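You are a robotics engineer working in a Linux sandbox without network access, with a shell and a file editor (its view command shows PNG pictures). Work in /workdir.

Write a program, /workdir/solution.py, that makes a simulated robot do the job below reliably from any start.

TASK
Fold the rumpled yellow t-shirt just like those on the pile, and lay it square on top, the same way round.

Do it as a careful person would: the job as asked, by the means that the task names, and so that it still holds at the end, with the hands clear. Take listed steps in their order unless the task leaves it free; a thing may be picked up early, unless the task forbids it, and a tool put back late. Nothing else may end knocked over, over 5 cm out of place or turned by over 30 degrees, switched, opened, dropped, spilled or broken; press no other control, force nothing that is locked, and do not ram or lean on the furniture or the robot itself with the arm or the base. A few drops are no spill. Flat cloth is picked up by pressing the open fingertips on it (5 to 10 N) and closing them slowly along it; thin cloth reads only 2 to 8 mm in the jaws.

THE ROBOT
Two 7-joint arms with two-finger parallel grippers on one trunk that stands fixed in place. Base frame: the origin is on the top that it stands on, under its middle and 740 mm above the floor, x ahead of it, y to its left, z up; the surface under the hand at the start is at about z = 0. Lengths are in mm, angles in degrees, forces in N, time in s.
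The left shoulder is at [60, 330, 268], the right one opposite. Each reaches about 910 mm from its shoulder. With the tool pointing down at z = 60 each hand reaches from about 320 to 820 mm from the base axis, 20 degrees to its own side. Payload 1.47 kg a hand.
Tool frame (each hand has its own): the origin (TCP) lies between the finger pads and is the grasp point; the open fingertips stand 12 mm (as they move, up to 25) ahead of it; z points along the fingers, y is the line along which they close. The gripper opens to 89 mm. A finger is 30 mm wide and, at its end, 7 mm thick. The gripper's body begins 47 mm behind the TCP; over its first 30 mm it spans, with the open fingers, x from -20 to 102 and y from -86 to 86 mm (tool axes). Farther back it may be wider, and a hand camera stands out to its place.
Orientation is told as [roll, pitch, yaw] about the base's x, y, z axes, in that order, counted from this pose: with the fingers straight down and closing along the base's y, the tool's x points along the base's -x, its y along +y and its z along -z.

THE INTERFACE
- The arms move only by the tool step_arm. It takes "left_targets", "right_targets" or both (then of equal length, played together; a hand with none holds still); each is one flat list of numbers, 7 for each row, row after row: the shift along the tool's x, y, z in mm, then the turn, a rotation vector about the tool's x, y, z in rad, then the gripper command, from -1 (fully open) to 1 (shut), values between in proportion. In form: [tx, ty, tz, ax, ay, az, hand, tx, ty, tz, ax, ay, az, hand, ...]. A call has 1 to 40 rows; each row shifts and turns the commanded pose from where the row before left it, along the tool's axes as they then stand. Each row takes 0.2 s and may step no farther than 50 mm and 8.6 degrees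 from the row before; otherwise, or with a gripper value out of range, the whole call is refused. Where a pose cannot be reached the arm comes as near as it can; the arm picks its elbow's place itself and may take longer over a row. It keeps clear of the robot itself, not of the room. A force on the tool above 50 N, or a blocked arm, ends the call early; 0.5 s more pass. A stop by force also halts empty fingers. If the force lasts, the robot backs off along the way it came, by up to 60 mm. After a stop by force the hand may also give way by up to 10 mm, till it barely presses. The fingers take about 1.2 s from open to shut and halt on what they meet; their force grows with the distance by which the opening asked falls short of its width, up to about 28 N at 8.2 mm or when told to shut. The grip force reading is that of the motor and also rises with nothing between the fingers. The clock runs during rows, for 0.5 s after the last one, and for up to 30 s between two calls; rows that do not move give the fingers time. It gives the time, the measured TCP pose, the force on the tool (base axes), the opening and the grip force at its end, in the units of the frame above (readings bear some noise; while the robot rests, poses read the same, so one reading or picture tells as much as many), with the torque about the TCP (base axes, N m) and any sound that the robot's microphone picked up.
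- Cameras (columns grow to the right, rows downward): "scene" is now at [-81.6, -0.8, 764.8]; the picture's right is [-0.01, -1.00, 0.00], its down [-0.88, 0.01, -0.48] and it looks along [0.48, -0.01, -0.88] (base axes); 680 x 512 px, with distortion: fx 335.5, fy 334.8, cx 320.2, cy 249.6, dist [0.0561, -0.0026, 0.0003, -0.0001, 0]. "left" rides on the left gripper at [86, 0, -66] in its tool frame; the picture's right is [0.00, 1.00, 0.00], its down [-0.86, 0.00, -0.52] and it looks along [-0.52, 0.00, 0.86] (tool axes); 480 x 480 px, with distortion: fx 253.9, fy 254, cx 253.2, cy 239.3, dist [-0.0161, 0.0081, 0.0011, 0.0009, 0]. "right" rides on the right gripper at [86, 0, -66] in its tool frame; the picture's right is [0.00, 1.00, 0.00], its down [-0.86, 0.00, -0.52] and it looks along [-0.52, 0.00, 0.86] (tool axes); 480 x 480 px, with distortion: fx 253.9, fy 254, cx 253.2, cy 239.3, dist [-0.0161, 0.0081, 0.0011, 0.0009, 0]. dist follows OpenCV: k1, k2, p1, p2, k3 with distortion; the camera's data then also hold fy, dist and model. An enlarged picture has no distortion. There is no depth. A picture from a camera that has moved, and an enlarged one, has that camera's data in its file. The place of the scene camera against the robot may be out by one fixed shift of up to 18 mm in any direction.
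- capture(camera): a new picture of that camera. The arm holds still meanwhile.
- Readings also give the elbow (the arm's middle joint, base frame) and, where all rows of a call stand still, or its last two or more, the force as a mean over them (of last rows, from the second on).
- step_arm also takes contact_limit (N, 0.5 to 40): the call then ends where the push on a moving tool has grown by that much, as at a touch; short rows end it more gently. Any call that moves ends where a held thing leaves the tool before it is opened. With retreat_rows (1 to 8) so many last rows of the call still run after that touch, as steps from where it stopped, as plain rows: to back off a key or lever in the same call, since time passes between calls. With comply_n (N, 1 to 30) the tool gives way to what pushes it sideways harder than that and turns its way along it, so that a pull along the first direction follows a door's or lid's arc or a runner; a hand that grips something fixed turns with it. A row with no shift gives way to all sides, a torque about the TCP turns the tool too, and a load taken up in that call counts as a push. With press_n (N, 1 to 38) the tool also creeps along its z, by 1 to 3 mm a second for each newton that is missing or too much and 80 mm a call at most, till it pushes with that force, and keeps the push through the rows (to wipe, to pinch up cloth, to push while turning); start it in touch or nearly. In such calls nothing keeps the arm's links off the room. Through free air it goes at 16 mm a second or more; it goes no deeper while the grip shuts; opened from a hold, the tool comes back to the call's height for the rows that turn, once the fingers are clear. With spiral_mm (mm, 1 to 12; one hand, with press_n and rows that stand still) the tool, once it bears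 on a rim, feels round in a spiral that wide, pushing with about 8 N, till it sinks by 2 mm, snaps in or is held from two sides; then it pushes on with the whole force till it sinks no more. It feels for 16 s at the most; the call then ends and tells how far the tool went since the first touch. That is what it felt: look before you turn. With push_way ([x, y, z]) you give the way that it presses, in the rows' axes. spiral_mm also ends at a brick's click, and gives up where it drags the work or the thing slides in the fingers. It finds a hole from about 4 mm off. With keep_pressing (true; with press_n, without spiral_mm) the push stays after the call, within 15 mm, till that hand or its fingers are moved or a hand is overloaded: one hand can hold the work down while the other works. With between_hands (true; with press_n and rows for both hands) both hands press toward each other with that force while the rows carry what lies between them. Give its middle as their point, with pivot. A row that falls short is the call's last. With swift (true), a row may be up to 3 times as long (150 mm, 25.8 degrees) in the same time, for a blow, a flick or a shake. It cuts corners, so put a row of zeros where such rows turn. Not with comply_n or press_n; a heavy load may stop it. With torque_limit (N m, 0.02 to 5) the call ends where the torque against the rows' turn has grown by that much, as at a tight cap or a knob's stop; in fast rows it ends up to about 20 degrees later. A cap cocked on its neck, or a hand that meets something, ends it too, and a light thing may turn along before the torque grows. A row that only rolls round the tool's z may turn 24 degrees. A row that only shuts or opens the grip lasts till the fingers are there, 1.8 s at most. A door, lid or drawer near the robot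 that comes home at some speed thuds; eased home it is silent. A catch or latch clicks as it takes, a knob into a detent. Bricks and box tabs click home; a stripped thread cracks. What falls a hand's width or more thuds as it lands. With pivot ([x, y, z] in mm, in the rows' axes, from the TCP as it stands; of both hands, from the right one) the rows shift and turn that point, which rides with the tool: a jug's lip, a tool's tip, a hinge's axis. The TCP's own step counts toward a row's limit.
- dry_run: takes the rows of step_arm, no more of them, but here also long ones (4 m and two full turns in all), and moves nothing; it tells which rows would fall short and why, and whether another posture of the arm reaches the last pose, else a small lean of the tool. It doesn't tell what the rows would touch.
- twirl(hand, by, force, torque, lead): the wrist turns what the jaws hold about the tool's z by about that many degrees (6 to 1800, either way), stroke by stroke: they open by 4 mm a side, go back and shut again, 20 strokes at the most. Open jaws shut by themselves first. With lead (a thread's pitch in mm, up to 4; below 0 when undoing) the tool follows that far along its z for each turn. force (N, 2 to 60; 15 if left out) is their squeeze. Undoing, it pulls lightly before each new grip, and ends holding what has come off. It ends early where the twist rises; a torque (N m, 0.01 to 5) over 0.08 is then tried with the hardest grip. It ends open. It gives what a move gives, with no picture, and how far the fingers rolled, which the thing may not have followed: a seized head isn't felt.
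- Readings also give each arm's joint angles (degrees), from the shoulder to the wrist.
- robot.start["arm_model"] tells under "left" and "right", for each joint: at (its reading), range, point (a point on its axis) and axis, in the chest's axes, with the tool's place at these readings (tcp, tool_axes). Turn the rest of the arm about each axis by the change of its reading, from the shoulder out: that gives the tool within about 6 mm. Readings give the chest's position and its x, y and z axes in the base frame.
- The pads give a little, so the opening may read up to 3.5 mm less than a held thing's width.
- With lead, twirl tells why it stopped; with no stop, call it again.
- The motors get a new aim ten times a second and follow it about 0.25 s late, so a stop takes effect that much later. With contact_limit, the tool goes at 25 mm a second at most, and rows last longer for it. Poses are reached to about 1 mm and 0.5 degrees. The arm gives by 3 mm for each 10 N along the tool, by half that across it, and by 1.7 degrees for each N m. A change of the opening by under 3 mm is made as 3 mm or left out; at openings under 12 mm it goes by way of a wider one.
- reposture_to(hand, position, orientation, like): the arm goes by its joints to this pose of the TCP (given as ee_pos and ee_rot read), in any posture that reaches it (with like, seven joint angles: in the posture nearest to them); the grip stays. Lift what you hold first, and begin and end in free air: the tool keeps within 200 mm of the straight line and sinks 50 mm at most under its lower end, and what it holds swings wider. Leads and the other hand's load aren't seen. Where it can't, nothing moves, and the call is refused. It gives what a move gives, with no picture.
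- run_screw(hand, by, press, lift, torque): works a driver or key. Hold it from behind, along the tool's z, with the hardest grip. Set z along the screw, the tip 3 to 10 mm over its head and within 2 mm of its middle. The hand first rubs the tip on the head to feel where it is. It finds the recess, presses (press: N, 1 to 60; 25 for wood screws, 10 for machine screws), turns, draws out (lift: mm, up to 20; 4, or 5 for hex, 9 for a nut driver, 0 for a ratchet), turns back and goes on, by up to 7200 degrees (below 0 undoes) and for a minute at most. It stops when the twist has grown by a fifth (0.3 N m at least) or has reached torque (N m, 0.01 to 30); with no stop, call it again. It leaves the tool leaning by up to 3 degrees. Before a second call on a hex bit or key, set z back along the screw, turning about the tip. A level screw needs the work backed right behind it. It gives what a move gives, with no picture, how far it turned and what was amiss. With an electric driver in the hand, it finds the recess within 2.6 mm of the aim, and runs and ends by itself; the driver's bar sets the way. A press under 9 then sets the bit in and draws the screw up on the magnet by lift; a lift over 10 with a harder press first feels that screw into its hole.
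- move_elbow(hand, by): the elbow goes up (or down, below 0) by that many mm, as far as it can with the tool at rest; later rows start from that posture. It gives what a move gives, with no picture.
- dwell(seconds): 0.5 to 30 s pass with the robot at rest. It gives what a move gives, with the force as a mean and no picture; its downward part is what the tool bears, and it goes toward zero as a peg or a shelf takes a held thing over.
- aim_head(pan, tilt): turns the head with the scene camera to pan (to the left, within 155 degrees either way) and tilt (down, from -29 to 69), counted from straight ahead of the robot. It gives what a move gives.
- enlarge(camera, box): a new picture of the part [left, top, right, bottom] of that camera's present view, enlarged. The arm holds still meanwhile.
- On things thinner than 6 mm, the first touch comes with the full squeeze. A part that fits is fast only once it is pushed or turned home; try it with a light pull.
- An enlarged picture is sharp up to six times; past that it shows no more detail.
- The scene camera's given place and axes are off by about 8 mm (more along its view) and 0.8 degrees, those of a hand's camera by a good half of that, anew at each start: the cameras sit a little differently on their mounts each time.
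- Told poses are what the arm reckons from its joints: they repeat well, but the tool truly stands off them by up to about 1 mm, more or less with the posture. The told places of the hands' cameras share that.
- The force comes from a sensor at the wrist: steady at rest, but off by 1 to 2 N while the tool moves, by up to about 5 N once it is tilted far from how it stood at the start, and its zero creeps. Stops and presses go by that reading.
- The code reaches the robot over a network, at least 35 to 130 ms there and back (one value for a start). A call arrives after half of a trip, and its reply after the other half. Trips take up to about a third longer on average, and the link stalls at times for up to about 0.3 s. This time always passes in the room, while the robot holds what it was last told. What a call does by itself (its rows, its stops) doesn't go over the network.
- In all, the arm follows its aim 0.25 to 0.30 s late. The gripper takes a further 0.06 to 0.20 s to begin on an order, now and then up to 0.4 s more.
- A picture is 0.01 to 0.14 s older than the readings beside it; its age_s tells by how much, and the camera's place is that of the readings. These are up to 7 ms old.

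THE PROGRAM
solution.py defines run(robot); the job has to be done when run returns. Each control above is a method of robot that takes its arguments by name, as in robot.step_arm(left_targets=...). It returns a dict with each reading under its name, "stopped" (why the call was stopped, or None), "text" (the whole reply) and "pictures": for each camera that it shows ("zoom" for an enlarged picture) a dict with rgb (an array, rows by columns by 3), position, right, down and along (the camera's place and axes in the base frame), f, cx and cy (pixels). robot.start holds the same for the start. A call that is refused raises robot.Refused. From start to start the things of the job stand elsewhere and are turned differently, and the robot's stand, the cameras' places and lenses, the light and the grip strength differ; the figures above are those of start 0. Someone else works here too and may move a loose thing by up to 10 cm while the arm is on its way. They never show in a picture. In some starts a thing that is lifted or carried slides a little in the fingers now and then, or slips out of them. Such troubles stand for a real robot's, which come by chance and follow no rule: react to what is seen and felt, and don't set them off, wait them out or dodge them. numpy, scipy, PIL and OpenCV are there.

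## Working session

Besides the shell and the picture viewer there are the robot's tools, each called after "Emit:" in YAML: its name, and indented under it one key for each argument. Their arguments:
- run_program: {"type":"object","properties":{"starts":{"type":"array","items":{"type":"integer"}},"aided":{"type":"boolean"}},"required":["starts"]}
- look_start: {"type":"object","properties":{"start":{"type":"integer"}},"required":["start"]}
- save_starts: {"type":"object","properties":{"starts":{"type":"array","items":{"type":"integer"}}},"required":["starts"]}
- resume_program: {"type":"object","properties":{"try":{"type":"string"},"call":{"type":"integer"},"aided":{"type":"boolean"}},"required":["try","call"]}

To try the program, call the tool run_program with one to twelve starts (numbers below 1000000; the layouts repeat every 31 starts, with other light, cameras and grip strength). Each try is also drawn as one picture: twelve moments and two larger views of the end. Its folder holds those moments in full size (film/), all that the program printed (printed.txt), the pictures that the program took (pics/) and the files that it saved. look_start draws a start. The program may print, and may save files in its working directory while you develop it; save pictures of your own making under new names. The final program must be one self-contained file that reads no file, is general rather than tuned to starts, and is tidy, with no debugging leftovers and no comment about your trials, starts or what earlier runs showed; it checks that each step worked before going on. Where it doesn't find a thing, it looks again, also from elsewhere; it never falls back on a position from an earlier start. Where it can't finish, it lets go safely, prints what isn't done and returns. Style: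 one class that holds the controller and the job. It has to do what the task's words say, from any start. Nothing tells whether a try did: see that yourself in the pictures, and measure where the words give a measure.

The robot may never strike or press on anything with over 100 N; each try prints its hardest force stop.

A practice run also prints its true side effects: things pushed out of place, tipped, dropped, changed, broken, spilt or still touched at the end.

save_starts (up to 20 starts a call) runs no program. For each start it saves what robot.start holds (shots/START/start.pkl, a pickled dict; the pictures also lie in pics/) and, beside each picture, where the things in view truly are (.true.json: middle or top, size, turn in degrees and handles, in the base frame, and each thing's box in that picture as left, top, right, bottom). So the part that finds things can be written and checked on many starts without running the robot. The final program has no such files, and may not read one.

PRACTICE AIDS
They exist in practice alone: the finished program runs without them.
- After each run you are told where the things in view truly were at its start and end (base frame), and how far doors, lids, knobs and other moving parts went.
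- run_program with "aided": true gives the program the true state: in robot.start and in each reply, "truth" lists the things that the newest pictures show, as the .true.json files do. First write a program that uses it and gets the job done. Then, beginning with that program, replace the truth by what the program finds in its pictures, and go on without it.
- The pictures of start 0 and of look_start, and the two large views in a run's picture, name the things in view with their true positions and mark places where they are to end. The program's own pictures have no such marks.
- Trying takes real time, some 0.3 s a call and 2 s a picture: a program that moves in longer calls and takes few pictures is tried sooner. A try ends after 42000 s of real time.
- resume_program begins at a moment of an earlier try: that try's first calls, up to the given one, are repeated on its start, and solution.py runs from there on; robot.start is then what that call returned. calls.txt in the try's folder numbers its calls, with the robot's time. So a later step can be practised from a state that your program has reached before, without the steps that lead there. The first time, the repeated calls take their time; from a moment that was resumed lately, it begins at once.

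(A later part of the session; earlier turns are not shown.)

```bash
cd /workdir/dev; wc -l core.py job.py log.py exp.py; cat exp.py; cat core.py
```

```text
  629 core.py
  746 job.py
   33 log.py
    9 exp.py
 1417 total


def run(robot):
    import traceback
    global CROSS_GRIP,CROSS_ROLL
    CROSS_GRIP,CROSS_ROLL=[(47,0),(40,12),(55,0)][int(round(robot.start['left_ee_pos'][0]*10))%3]; print('variant',CROSS_GRIP,CROSS_ROLL)
    try: Logged(robot).run()
    except Timeout: print('TIMEOUT')
    except Exception: print(traceback.format_exc())
"""Spread out a rumpled t-shirt, fold it like those on the pile and lay it on top."""
import itertools

import cv2
import numpy as np
from scipy import ndimage, optimize
from scipy.spatial.transform import Rotation

HANDS = ("left", "right")
OTHER = {"left": "right", "right": "left"}
SIDE = {"left": 1, "right": -1}
SHOULDER = {"left": np.array([60.0, 330.0]), "right": np.array([60.0, -330.0])}
SHOULDER_Z = 268.0
SHOULDER_MARGIN = 25.0      # the robot keeps this much more room round an upper arm than it fills
OPEN = 88.8                 # widest opening of the jaws
TIP = 24.5                  # how far nearly shut fingertips stand ahead of the TCP
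TWIST = 150.0               # how far a wrist may be wound either way
CELL = 2.0                  # size of a cell in the plan views of the table
PLAN_CORNER = np.array([-100.0, -800.0])
PLAN_SHAPE = (550, 800)
HEAD_TILT = 52.0
HAND_CAMERA = np.array([86.0, 0.0, -66.0])
PINCH = 50.0                # opening at which the fingertips are set on cloth
FIRM_GRIP = 2.2             # the least opening at which the jaws hold both layers of the shirt
SPLAY = 42.0                # how far a held corner is turned from the line between the hands, at most
DRAW = 330.0                # how far one hand drags the shirt to lay its lower end out
SWAP_RUN = 330.0            # how far the hem is dragged when it is only put down
GRIPS = 12                  # how often the shirt is held up before it is taken afresh
ATTEMPTS = 10
LAST_START = 700.0          # the time after which no new attempt is begun

# The flat shirt, as (from the hem towards the collar, to the left of its middle line).
SHIRT_SIDE = np.array([[0, 159], [258, 160], [255, 200], [338, 253], [392, 138], [427, 62], [440, 50]], float)
SHIRT = np.vstack([SHIRT_SIDE, [[421, 0]], SHIRT_SIDE[::-1] * [1, -1]])
SHIRT_DROP = 450.0          # how far it hangs under the hands when held by its hem
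SLEEVE = 320.0              # from the hem to where a sleeve is pinched
DAISY = 278.0               # from the hem to the daisy's middle
DAISY_AREA = 6200.0
SIDE_CREASE = 86.0          # from the middle line to a folded side
CREASE_ENDS = (14.0, 392.0)
CROSS_CREASE = 203.0        # from the hem to the last crease
CROSS_GRIP = 48.0           # how far inside the folded sides that crease is pinched
CROSS_ROLL = 0.0

# A folded shirt: its whole size, that of its flat top, and where the daisy is on it.
PILE_SIZE = (229.0, 189.0)
FOLDED_SIZE = (216.0, 175.0)
DAISY_OFFSET = 46.0
PILE_TOP = 55.0
FOLDED_HEIGHT = 21.0
# The fingertips' way as they draw the doubled shirt over the pile: ahead of its middle, over its top, share of the lean.
LANDING = ((135, 180, 0), (60, 140, 0.1), (-35, 62, 0.55), (-92, 20, 1))
FOLDED_OUTLINE = np.array([[-0.5, -0.5], [0.43, -0.5], [0.5, -0.3], [0.5, 0.3], [0.43, 0.5], [-0.5, 0.5]])


def unit(degrees):
    a = np.radians(degrees)
    return np.stack([np.cos(a), np.sin(a)], -1)


def bearing(v):
    v = np.asarray(v, float)
    return np.degrees(np.arctan2(v[..., 1], v[..., 0]))


def wrap(degrees):
    return (degrees + 180.0) % 360.0 - 180.0


def length(v):
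    return np.linalg.norm(v, axis=-1)


def at_height(points, z):
    points = np.asarray(points, float)
    return np.concatenate([points, np.broadcast_to(z, points.shape[:-1])[..., None]], -1)


def placed(points, origin, direction):
    """Points given as (ahead, to the left) in a frame at origin that faces direction."""
    points = np.asarray(points, float)
    return origin + points[..., :1] * unit(direction) + points[..., 1:] * unit(direction + 90)


def local(points, origin, direction):
    """The reverse of placed."""
    return placed(np.asarray(points, float) - origin, 0, -direction)


def rim_points(polygon, spacing):
    """Evenly spaced points along a clockwise polygon, and the outward direction at each."""
    sides = np.roll(polygon, -1, 0) - polygon
    ends = np.cumsum(length(sides))
    way = np.arange(spacing / 2, ends[-1], spacing)
    side = np.searchsorted(ends, way)
    return polygon[side] + sides[side] * (1 - (ends[side] - way) / length(sides)[side])[:, None], bearing(sides)[side] + 90


def cover(polygon):
    """Points that leave no large part of a polygon out."""
    polygon = np.asarray(polygon, float)
    rim = np.vstack([polygon, rim_points(polygon, 80)[0]])
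    return np.vstack([rim, 0.4 * rim[::3] + 0.6 * rim.mean(0)])


class GiveUp(Exception):
    """The job cannot go on."""


class Lost(Exception):
    """A step did not work; the shirt has to be taken up afresh."""


class ShirtFolder:
    def __init__(self, robot):
        self.robot = robot
        self.reading = robot.start
        self.pose = {}
        self.command = {}
        self.camera_error = np.zeros(6)
        self.scene = robot.start["pictures"]["scene"]
        cells = np.stack(np.indices(PLAN_SHAPE), -1)
        self.grid = PLAN_CORNER + CELL * cells
        self.table = None
        self.pile = None
        self.outward = {}
        self.splay = 0.0
        self.room = self.clear = None
        self.ease, self.aloft = {}, {}
        self.from_pile = None
        self.stage = None
        self.wood = None
        self.way = 1
        self.over_pile = False

    def note(self, *words):
        pass

    # ------------------------------------------------------------------ arms
    # A pose is [x, y, z, heading, lean x, lean y, opening]. The heading is the
    # side that the hand's camera is on, the jaws close across it, and the lean
    # is how far the fingers point away from straight down.

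    @staticmethod
    def reach_lean(hand, poses):
        """The lean along the arm that has to be added so that the wrist is neither too far nor too near."""
        offset = poses[..., :2] - SHOULDER[hand]
        radius = length(offset)
        along = offset / radius[..., None]
        angles = np.arange(-60.0, 80.0, 0.25)
        sine, cosine = np.sin(np.radians(angles)), np.cos(np.radians(angles))
        out = radius[..., None] - 247 * sine - 76 * cosine
        wrist = np.hypot(out, poses[..., 2:3] - SHOULDER_Z + 247 * cosine - 76 * sine)
        least = angles[np.argmin(np.maximum(wrist, 628), -1)]
        most = np.clip(np.minimum(0.45 * (radius - 195), 0.28 * (radius - 195)), -35, 90)
        asked = (poses[..., 4:6] * along).sum(-1)
        return along * (np.clip(asked, least, most) - asked)[..., None]

    def attitude(self, hand, poses):
        lean = np.radians(poses[:, 4:6] + self.reach_lean(hand, poses))
        tilt = Rotation.from_rotvec(np.c_[lean[:, 1], -lean[:, 0], np.zeros(len(lean))])
        return tilt * Rotation.from_euler("z", poses[:, 3], degrees=True) * Rotation.from_euler("x", np.pi)

    def measured(self, hand):
        turn = Rotation.from_euler("xyz", self.reading[hand + "_ee_rot"], degrees=True)
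        return np.array(self.reading[hand + "_ee_pos"], float), turn * Rotation.from_euler("y", np.pi)

    def adopt(self, hand):
        """Take the measured pose for the commanded one."""
        position, turn = self.measured(hand)
        fingers = turn.apply([0, 0, 1])
        lean = unit(bearing(fingers)) * np.degrees(np.arccos(np.clip(-fingers[2], -1, 1)))
        upright = Rotation.from_rotvec(np.radians([-lean[1], lean[0], 0])) * turn
        arm = bearing(position[:2] - SHOULDER[hand])
        guess = self.pose[hand][3] if hand in self.pose else arm + SIDE[hand] * self.reading[hand + "_joint angles"][6]
        heading = guess + wrap(bearing(upright.apply([1, 0, 0])) - guess)
        last = self.pose.get(hand, np.r_[position, heading, lean, OPEN])
        added = self.reach_lean(hand, np.r_[position, last[3:]])
        self.pose[hand] = np.r_[position, heading, lean - added, last[6]]
        self.command[hand] = position, turn

    def goal(self, hand, xy=None, z=None, heading=None, lean=None, opening=None, start=None):
        """The hand's present pose (or start) with some parts changed."""
        pose = np.array(self.pose[hand] if start is None else start)
        for part, value in ((np.s_[:2], xy), (2, z), (3, heading), (np.s_[4:6], lean), (6, opening)):
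            if value is not None:
                pose[part] = value
        return pose

    def sample(self, paths, steps):
        """Cut paths of equally many poses into rows that step no farther than allowed."""
        rows = {hand: [] for hand in paths}
        for leg, step in enumerate(np.broadcast_to(steps, len(next(iter(paths.values()))))):
            turn = np.radians(min(8.2 * max(step, 46) / 46, 24))
            share = np.linspace(0, 1, 41)[:, None]
            ends = {hand: (path[leg - 1] if leg else self.pose[hand], path[leg]) for hand, path in paths.items()}
            cost = np.full(40, 1e-6)
            for hand, (a, b) in ends.items():
                poses = a + share * (b - a)
                turns = self.attitude(hand, poses)
                cost = np.maximum(cost, length(np.diff(poses[:, :3], axis=0)) / step)
                cost = np.maximum(cost, (turns[:-1].inv() * turns[1:]).magnitude() / turn)
            total = np.r_[0, np.cumsum(cost)]
            count = int(np.ceil(total[-1] - 1e-3)) or 1
            share = np.interp(np.arange(1, count + 1) / count * total[-1], total, share[:, 0])[:, None]
            for hand, (a, b) in ends.items():
                rows[hand].extend(a + share * (b - a))
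        return {hand: np.array(poses) for hand, poses in rows.items()}

    def targets(self, hand, poses):
        position, turn = self.command[hand]
        turns = Rotation.concatenate([turn, self.attitude(hand, poses)])
        back = turns[:-1].inv()
        shifts = back.apply(np.diff(np.vstack([position, poses[:, :3]]), axis=0))
        grip = np.clip(1 - 2 * poses[:, 6] / OPEN, -1, 1)
        return np.c_[shifts, (back * turns[1:]).as_rotvec(), grip].ravel().tolist()

    def move(self, paths, steps=46, **options):
        """Move the hands through their poses, together. Returns why the move stopped, or None.

        The steps are the length of a row, for all legs of the paths or for each.
        """
        rows = self.sample({hand: np.atleast_2d(path) for hand, path in paths.items()}, steps)
        if np.max(steps) > 46:
            options["swift"] = True
        for first in range(0, len(next(iter(rows.values()))), 40):
            part = {hand: poses[first:first + 40] for hand, poses in rows.items()}
            self.reading = self.robot.step_arm(
                **{hand + "_targets": self.targets(hand, poses) for hand, poses in part.items()}, **options)
            stopped = self.reading["stopped"]
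            for hand, poses in part.items():
                self.pose[hand] = poses[-1].copy()
                self.command[hand] = poses[-1, :3].copy(), self.attitude(hand, poses[-1:])[0]
                position, turn = self.measured(hand)
                miss = length(position - poses[-1, :3])
                twist = np.degrees((turn.inv() * self.command[hand][1]).magnitude())
                pushed = length(self.force(hand)) > 4
                if stopped or "press_n" in options or miss > (12 if pushed else 2) or twist > 3:
                    self.adopt(hand)
            self.note("move", part, options)
            if stopped:
                return stopped
        return None

    def travel(self, paths, steps=46, tolerance=15):
        """A move that has to arrive."""
        ends = {hand: np.atleast_2d(path)[-1] for hand, path in paths.items()}
        stopped = self.move(paths, steps)
        if stopped or any(length(self.measured(hand)[0] - end[:3]) > tolerance for hand, end in ends.items()):
            raise Lost(stopped or "a hand did not get to its place")

    def force(self, hand):
        return np.array(self.reading[hand + "_wrist_force"], float)

    def holds(self, hand):
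        return self.pose[hand][6] < 1 and self.reading[hand + "_gripper_width"] > 0.7

    def parked(self, hand):
        return np.array([370, 340 * SIDE[hand], 330, 0, 0, 0, 50.0])

    def set_posture(self, hand):
        """Bring the arm to its parking place with the elbow up and the wrist unwound."""
        try:
            self.reading = self.robot.reposture_to(hand=hand, position=self.parked(hand)[:3].tolist(),
                                                   orientation=[0, 0, 180], like=[0, -31, 0, 129, 0, 82, 0])
        except self.robot.Refused as refusal:
            self.note("refused", refusal)
            self.adopt(hand)
            self.move({hand: self.parked(hand)})
        else:
            self.pose[hand] = self.goal(hand, opening=self.reading[hand + "_gripper_width"], start=self.parked(hand))
            self.adopt(hand)

    @staticmethod
    def twist(hand, pose):
        """How far the wrist is wound from its middle."""
        return pose[3] - bearing(pose[:2] - SHOULDER[hand])

    # --------------------------------------------------------------- cameras

    def project(self, picture, points, error=None):
        """Where points of the base frame show in a picture; its camera's error is the scene camera's unless given."""
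        error = self.camera_error if error is None else error
        axes = np.array([picture["right"], picture["down"], picture["along"]], float)
        axes = axes @ Rotation.from_rotvec(error[3:]).as_matrix().T
        seen = (np.asarray(points, float) - picture["position"] - error[:3]) @ axes.T
        depth = np.maximum(seen[..., 2], 1.0)
        x, y = np.clip(seen[..., 0] / depth, -1.8, 1.8), np.clip(seen[..., 1] / depth, -1.8, 1.8)
        if picture.get("dist") is not None:
            k1, k2, p1, p2, k3 = picture["dist"]
            r = x * x + y * y
            gain = 1 + r * (k1 + r * (k2 + r * k3))
            x, y = (x * gain + 2 * p1 * x * y + p2 * (r + 2 * x * x),
                    y * gain + 2 * p2 * x * y + p1 * (r + 2 * y * y))
        return np.stack([picture["f"] * x + picture["cx"], picture.get("fy", picture["f"]) * y + picture["cy"]], -1)

    def resample(self, picture, points, error=None):
        pixels = self.project(picture, points, error).astype(np.float32)
        return cv2.remap(picture["rgb"], pixels[..., 0], pixels[..., 1], cv2.INTER_LINEAR)

    def capture(self):
        self.scene = self.robot.capture(camera="scene")["pictures"]["scene"]
        return self.scene

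    def aim(self, pan):
        self.reading = self.robot.aim_head(pan=pan, tilt=HEAD_TILT)
        return self.capture()

    def zoom(self, points):
        """An enlarged picture that takes in these points."""
        pixels = self.project(self.scene, points).reshape(-1, 2)
        size = np.array(self.scene["rgb"].shape[1::-1])
< truncated lines 328-393 >
...ints[row + 24, column + 26])

    def calibrate(self):
        """Show the fingertips to the scene camera and correct its place and aim by them."""
        sights = []
        for x, y, z in ((420, 230, 150), (325, 125, 140), (430, 90, 130)):
            poses = {}
            for hand in HANDS:
                position = np.array([x, y * SIDE[hand], z], float)
                ray = position - self.scene["position"]
                ray /= length(ray)
                inward = np.r_[unit(-70 * SIDE[hand]), 0.0]
                fingers = inward - ray * (inward @ ray)
                fingers /= length(fingers)
                lean = unit(bearing(fingers)) * np.degrees(np.arccos(-fingers[2]))
                upright = Rotation.from_rotvec(np.radians([-lean[1], lean[0], 0]))
                heading = wrap(2 * bearing(upright.apply(np.cross(ray, fingers)))) / 2
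                poses[hand] = np.r_[position, heading, lean, 0]
            self.move(poses, 110)
            picture = self.zoom([poses[hand][:3] + [d, d, 0] for hand in HANDS for d in (-90, 90)])
            sights += [(picture, *sight) for hand in HANDS if (sight := self.find_fingertips(hand, picture))]
        if len(sights) < 2:
            raise GiveUp("the scene camera does not show the fingertips")
        spread = np.r_[10, 10, 12, np.radians([0.6, 0.6, 0.6])]

        def misfit(scaled):
            errors = [(self.project(picture, tip, scaled * spread) - pixel) * 800 / picture["f"]
                      for picture, tip, pixel in sights]
            return np.r_[np.ravel(errors), scaled]

        fit = optimize.least_squares(misfit, np.zeros(6), loss="soft_l1", f_scale=2)
        self.camera_error = fit.x * spread
        self.note("calibration", np.round(fit.fun, 1), np.round(self.camera_error, 3))

    # ---------------------------------------------------------------- seeing

    @staticmethod
    def hues(rgb):
        """How much redder than green and how much greener than blue each pixel is, and its brightness."""
        light = np.log(cv2.GaussianBlur(rgb.astype(np.float32), (0, 0), 0.7) + 4)
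        return light[..., 0] - light[..., 1], light[..., 1] - light[..., 2], light.max(-1)

    def wood_colour(self, rgb, where):
        """The hues of the table top in a part of a plan view."""
        red, green, light = self.hues(rgb)
        bare = where & (green - 0.5 * red < 0.4) & (red > 0.05) & (light > 3.8)
        return np.array([np.median(layer[bare if bare.any() else where]) for layer in (red, green, light)])

    def colours(self, rgb, wood=None):
        """Masks of the yellow cloth and of the daisy's white petals and red middle."""
        red, green, light = self.hues(rgb)
        wood_red, wood_green, wood_light = self.wood if wood is None else wood
        glare = np.maximum(light - 5.42, 0)
        red, green, light = red - wood_red, green - wood_green, light - wood_light
        yellow = (green - 0.5 * red > np.maximum(0.2 - 0.27 * light, 0.08) - glare) & (light > -1.7)
        white = (red + green < -0.3 * (wood_red + wood_green)) & (light > -0.6)
        heart = (red - green > 0.35) & (red > 0.12) & (light > -0.7)
        return yellow, white, heart

    def find_table(self, picture):
        """Learn the table top's colour and find the straight edges where it ends against the darker floor."""
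        plan = self.plan_view(picture, 0)
        self.wood = self.wood_colour(plan, length(self.grid - [300, 0]) < 260)
        red, green, light = (cv2.GaussianBlur(layer - mean, (0, 0), 1.5)
                             for layer, mean in zip(self.hues(plan), self.wood))
        wood = (np.abs(red - 0.5 * green) < 0.09) & (np.abs(green) < 0.2) & (light > -0.9)
        wood = cv2.morphologyEx(wood.astype(np.uint8), cv2.MORPH_OPEN, np.ones((7, 7), np.uint8))
        floor = (red - 0.5 * green > 0.12) | (light < -1.0)
        rim = (cv2.dilate(wood, np.ones((3, 3), np.uint8)) > wood) & (ndimage.distance_transform_edt(~floor) < 5)
        smooth = cv2.GaussianBlur(wood.astype(np.float32), (0, 0), 3)
        outward = bearing(-np.stack(np.gradient(smooth), -1)[rim])
        points = self.grid[rim] - [250, 0]

        def edge(direction):
            offsets = points[np.abs(wrap(outward - direction)) < 15] @ unit(direction)
            counts = np.convolve(np.bincount((offsets[offsets > 150] / 3).astype(int), minlength=3), [1, 1, 1], "same")
            return counts.max(), 3 * np.argmax(counts) + 1.5

        turn = max(np.arange(0, 90, 0.5), key=lambda a: sum(edge(a + 90 * k)[0] for k in range(4)))
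        self.table = np.full(PLAN_SHAPE, 500.0)
        for direction in turn + 90 * np.arange(4):
            support, offset = edge(direction)
            self.note("edge", direction, support, offset)
            if support * CELL > 120:
                self.table = np.minimum(self.table, offset - (self.grid - [250, 0]) @ unit(direction))
        if self.table.min() == 500:
            raise GiveUp("the table's edges are not in sight")

    def pile_outline(self, pile):
        """The outline of the pile as the scene camera sees it against the level of its top."""
        x, y, direction, height = pile
        corners = placed(FOLDED_OUTLINE * FOLDED_SIZE, np.array([x, y]), direction)
        return self.hull(np.vstack([corners, self.shadow(at_height(corners, 8.0), height)]))

    def find_daisies(self, white, heart):
        labels, _ = ndimage.label(heart & (self.table > 0))
        found = []
        for label in np.flatnonzero(np.bincount(labels.ravel())[1:] * CELL ** 2 > 300) + 1:
            daisy = self.grid[labels == label].mean(0)
            if self.lookup(white, daisy + 30 * unit(np.arange(0, 360, 10))).mean() > 0.7:
                found.append(daisy)
        return found

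    def find_pile(self, picture, height):
        """The pile as [x, y, direction of the collar, height], or None. Once known, it is sought near its place."""
        yellow, white, heart = self.colours(self.plan_view(picture, height))
        best, best_quality = None, 0.45
        for daisy in self.find_daisies(white, heart):
            if self.pile is not None and length(daisy - placed([-DAISY_OFFSET, 0], self.pile[:2], self.pile[2])) > 140:
                continue
            cloth = cv2.GaussianBlur((yellow | (length(self.grid - daisy) < 56)).astype(np.float32), (0, 0), 1.2)

            def contrast(place, margin):
                outline = self.pile_outline(np.r_[place, height])
                rim, outward = rim_points(outline[::-1], 8)
                across = margin * unit(outward)
                step = self.lookup(cloth, rim - across) - self.lookup(cloth, rim + across)
                return step.mean() - 0.01 * length(placed([-DAISY_OFFSET, 0], place[:2], place[2]) - daisy)

            place = max((np.r_[daisy + DAISY_OFFSET * unit(a), a] for a in range(0, 360, 5)),
                        key=lambda guess: contrast(guess, 9))
            for margin in (7, 4):
                place = optimize.minimize(lambda guess: -contrast(guess, margin), place, method="Nelder-Mead", options={
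                    "initial_simplex": place + np.vstack([np.zeros(3), np.diag([4, 4, 3])]),
                    "xatol": 0.4, "fatol": 0.002}).x
            quality = contrast(place, 10)
            self.note("pile", np.round(place, 1), round(quality, 2), "daisy", daisy.round())
            if quality > best_quality:
                best, best_quality = np.r_[place, height], quality
        return best

    def arm_balls(self, hand, pose):
        """Balls [x, y, z, radius] that roughly fill the arm and hand at a pose, the elbow being up."""
        frame = self.attitude(hand, pose[None])[0].as_matrix()
        jaw = pose[6] / 2
        parts = np.array([[0, jaw, 5, 18], [0, -jaw, 5, 18], [0, jaw / 2 + 28, -45, 28], [0, -jaw / 2 - 28, -45, 28],
                          [0, 0, -80, 42], [0, 0, -130, 44], [0, 0, -185, 46], [0, 0, -247, 52],
                          [88, 0, -70, 24], [60, 0, -110, 16], [-50, 0, -120, 26]], float)
        parts[:, :3] = pose[:3] + parts[:, :3] @ frame.T
        shoulder = np.r_[SHOULDER[hand], SHOULDER_Z]
        along = np.r_[unit(bearing(parts[7, :2] - SHOULDER[hand])), 0]
        wrist = parts[7, :3] - 76 * np.cross(np.cross(frame[:, 2], along), frame[:, 2])
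        span = np.clip(length(wrist - shoulder), 60, 648)
        rise = np.arctan2(wrist[2] - SHOULDER_Z, (wrist - shoulder) @ along)
        rise += np.arccos((298 ** 2 + span ** 2 - 351 ** 2) / (2 * 298 * span))
        elbow = shoulder + 298 * (np.cos(rise) * along + [0, 0, np.sin(rise)])
        links = [np.c_[np.linspace(a, b, 5), np.full(5, radius)] for a, b, radius in
                 ((wrist, elbow, 56), (elbow, shoulder, 66), (shoulder, shoulder * [1, 1, 0], 72))]
        return np.vstack([parts, *links])

    def clearance(self, left, right):
        """For each stage of the arms' balls, the least gap between them, or to the post, pile or table."""
        gaps = length(left[:, :, None, :3] - right[:, None, :, :3]) - left[:, :, None, 3] - right[:, None, :, 3]
        gaps[:, 16:] -= SHOULDER_MARGIN
        gaps[:, :, 16:] -= SHOULDER_MARGIN
        bodies = np.concatenate(np.broadcast_arrays(left[:, 2:12], right[:, 2:12]), 1)
        from_post = length(bodies[..., :2] - [20, 0]) - 55
        from_pile = np.maximum(self.lookup(self.from_pile, bodies[..., :2]), bodies[..., 2] - self.pile[3])
        from_things = np.minimum.reduce([from_post, from_pile, bodies[..., 2] + 12])
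        return np.minimum(gaps.min((1, 2)), (from_things - bodies[..., 3]).min(1))

    def hidden(self, z=4.0):
        """The part of the level at height z that the arms hide from the scene camera."""
        mask = np.zeros(PLAN_SHAPE, np.uint8)
        eye = self.scene["position"][2]
        for hand in HANDS:
            balls = self.arm_balls(hand, self.pose[hand])
            for ball in balls[balls[:, 2] < eye - 150]:
                centre = self.shadow(ball[:3], z)
                slant = length(ball[:3] - self.scene["position"]) / (eye - ball[2])
                radius = (ball[3] + 6) * (eye - z) / (eye - ball[2]) / CELL
                axes = int(radius * slant), int(radius)
                angle = 90 - bearing(centre - self.scene["position"][:2])
                cv2.ellipse(mask, tuple(int(c) for c in (centre - PLAN_CORNER)[::-1] / CELL), axes, angle, 0, 360, 1, -1)
        return mask > 0

    def pile_shadow(self, z, margin):
        outline = self.shadow(at_height(self.pile_outline(self.pile), self.pile[3]), z)
        return self.inside_by(self.fill(outline)) > -margin

    def see_shirt(self, picture):
        """Masks of the shirt on the table and of what shows of its daisy."""
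        yellow, white, heart = self.colours(self.plan_view(picture))
        allowed = (self.table > -40) & ~self.pile_shadow(4.0, 10)
        yellow = self.despeckled(yellow & allowed)
        daisy = self.hugged((white | heart) & allowed & ~self.hidden(), yellow)
        cloth = cv2.morphologyEx((yellow | daisy).astype(np.uint8), cv2.MORPH_CLOSE, np.ones((5, 5), np.uint8)) > 0
        cloth = ndimage.binary_fill_holes(self.largest(cloth))
        return cloth, daisy & cloth

    def outline(self, mask):
        contours, _ = cv2.findContours(mask.astype(np.uint8), cv2.RETR_EXTERNAL, cv2.CHAIN_APPROX_NONE)
        return PLAN_CORNER + CELL * max(contours, key=len)[:, 0, ::-1]

    def tips(self, mask, radius=44):
        """Corners that stick out of a mask, as (point, outward direction, angle), sharpest first."""
        reach = int(radius / CELL)
        offsets = np.indices((2 * reach + 1,) * 2) - reach
        disc = (np.hypot(*offsets) <= reach).astype(np.float32)
        layers = [cv2.filter2D(mask.astype(np.float32), -1, disc * k / disc.sum()) for k in (1, *offsets)]
        rim = self.outline(mask)
        share, *pull = (self.lookup(layer, rim) for layer in layers)
        found = []
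        for i in np.argsort(share):
            if share[i] < 0.42 and all(length(rim[i] - tip[0]) > 50 for tip in found):
                found.append((rim[i], bearing([-pull[0][i], -pull[1][i]]), 360 * share[i]))
        return found

    def match_shirt(self, cloth, frame):
        """Fit the flat shirt's sides, shoulders and collar to the cloth's edge, starting from a frame.

        Returns [x, y, direction] of the hem's middle and the share of those edges that is matched.
        """
        depth, seen = self.inside_by(cloth), ~self.hidden() & ~self.pile_shadow(4.0, 14)
        rim, outward = rim_points(SHIRT, 10)
        steady = (rim[:, 0] > 380) | ((rim[:, 0] > 60) & (rim[:, 0] < 230))
        rim, outward = rim[steady], outward[steady]

        def score(frames):
            origin, direction = frames[..., None, :2], frames[..., None, 2]
            points, across = placed(rim, origin, direction), 6 * unit(outward + direction)
            inner, outer = self.lookup(depth, points - across), self.lookup(depth, points + across)
            along = np.clip(1.1 - np.abs(inner + outer) / 44, 0, 1) * (inner - outer > 7)
            return (along * self.lookup(seen, points)).mean(-1)

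        frames = np.array([np.r_[placed([x, y], frame[:2], frame[2]), frame[2] + a]
                           for x in range(-75, 31, 15) for y in range(-30, 31, 15) for a in range(-9, 10, 3)])
        frames = frames[np.argsort(-score(frames))[:10]]
        nudges = np.indices((3, 3, 3)).reshape(3, -1).T - 1
        for size in (8, 4, 4, 2, 1):
            middles = placed([300, 0], frames[:, :2], frames[:, 2])[:, None] + size * nudges[:, :2]
            directions = frames[:, 2:] + 0.25 * size * nudges[:, 2]
            trials = np.dstack([placed([-300, 0], middles, directions), directions])
            scores = score(trials)
            frames = trials[np.arange(len(frames)), scores.argmax(1)]
        return frames[scores.max(1).argmax()], scores.max()

    def see_hanging(self):
        """How far the shirt hangs under the hands, and whether its daisy faces the robot."""
        a, b = (self.pose[hand][:3] for hand in HANDS)
        along, heights = np.meshgrid(np.arange(-120, length(b - a) + 120, CELL), np.arange(a[2] + 70, -150, -CELL))
        points = at_height(a[:2] + along[..., None] * unit(bearing(b - a)), heights)
        picture = self.zoom(points[::10, ::10])
        yellow, _, _ = self.colours(self.resample(picture, points))
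        yellow &= self.lookup(self.pile_shadow(0.0, 12), self.shadow(points, 0.0)) < 0.5
        cloth = self.largest(self.despeckled(yellow & (heights < a[2])))
        if cloth.sum() * CELL ** 2 < 8000:
            raise Lost("the shirt does not hang from the hands")
        middle = (np.abs(along - length(b - a) / 2) < 110) & (heights < a[2] - 140)
        radius = self.inside_by(self.hugged(~yellow & middle, cloth)).max()
        self.note("hanging", round(length(b - a)), a[2] - heights[cloth].min(), radius)
        return a[2] - heights[cloth].min(), radius > 29
```

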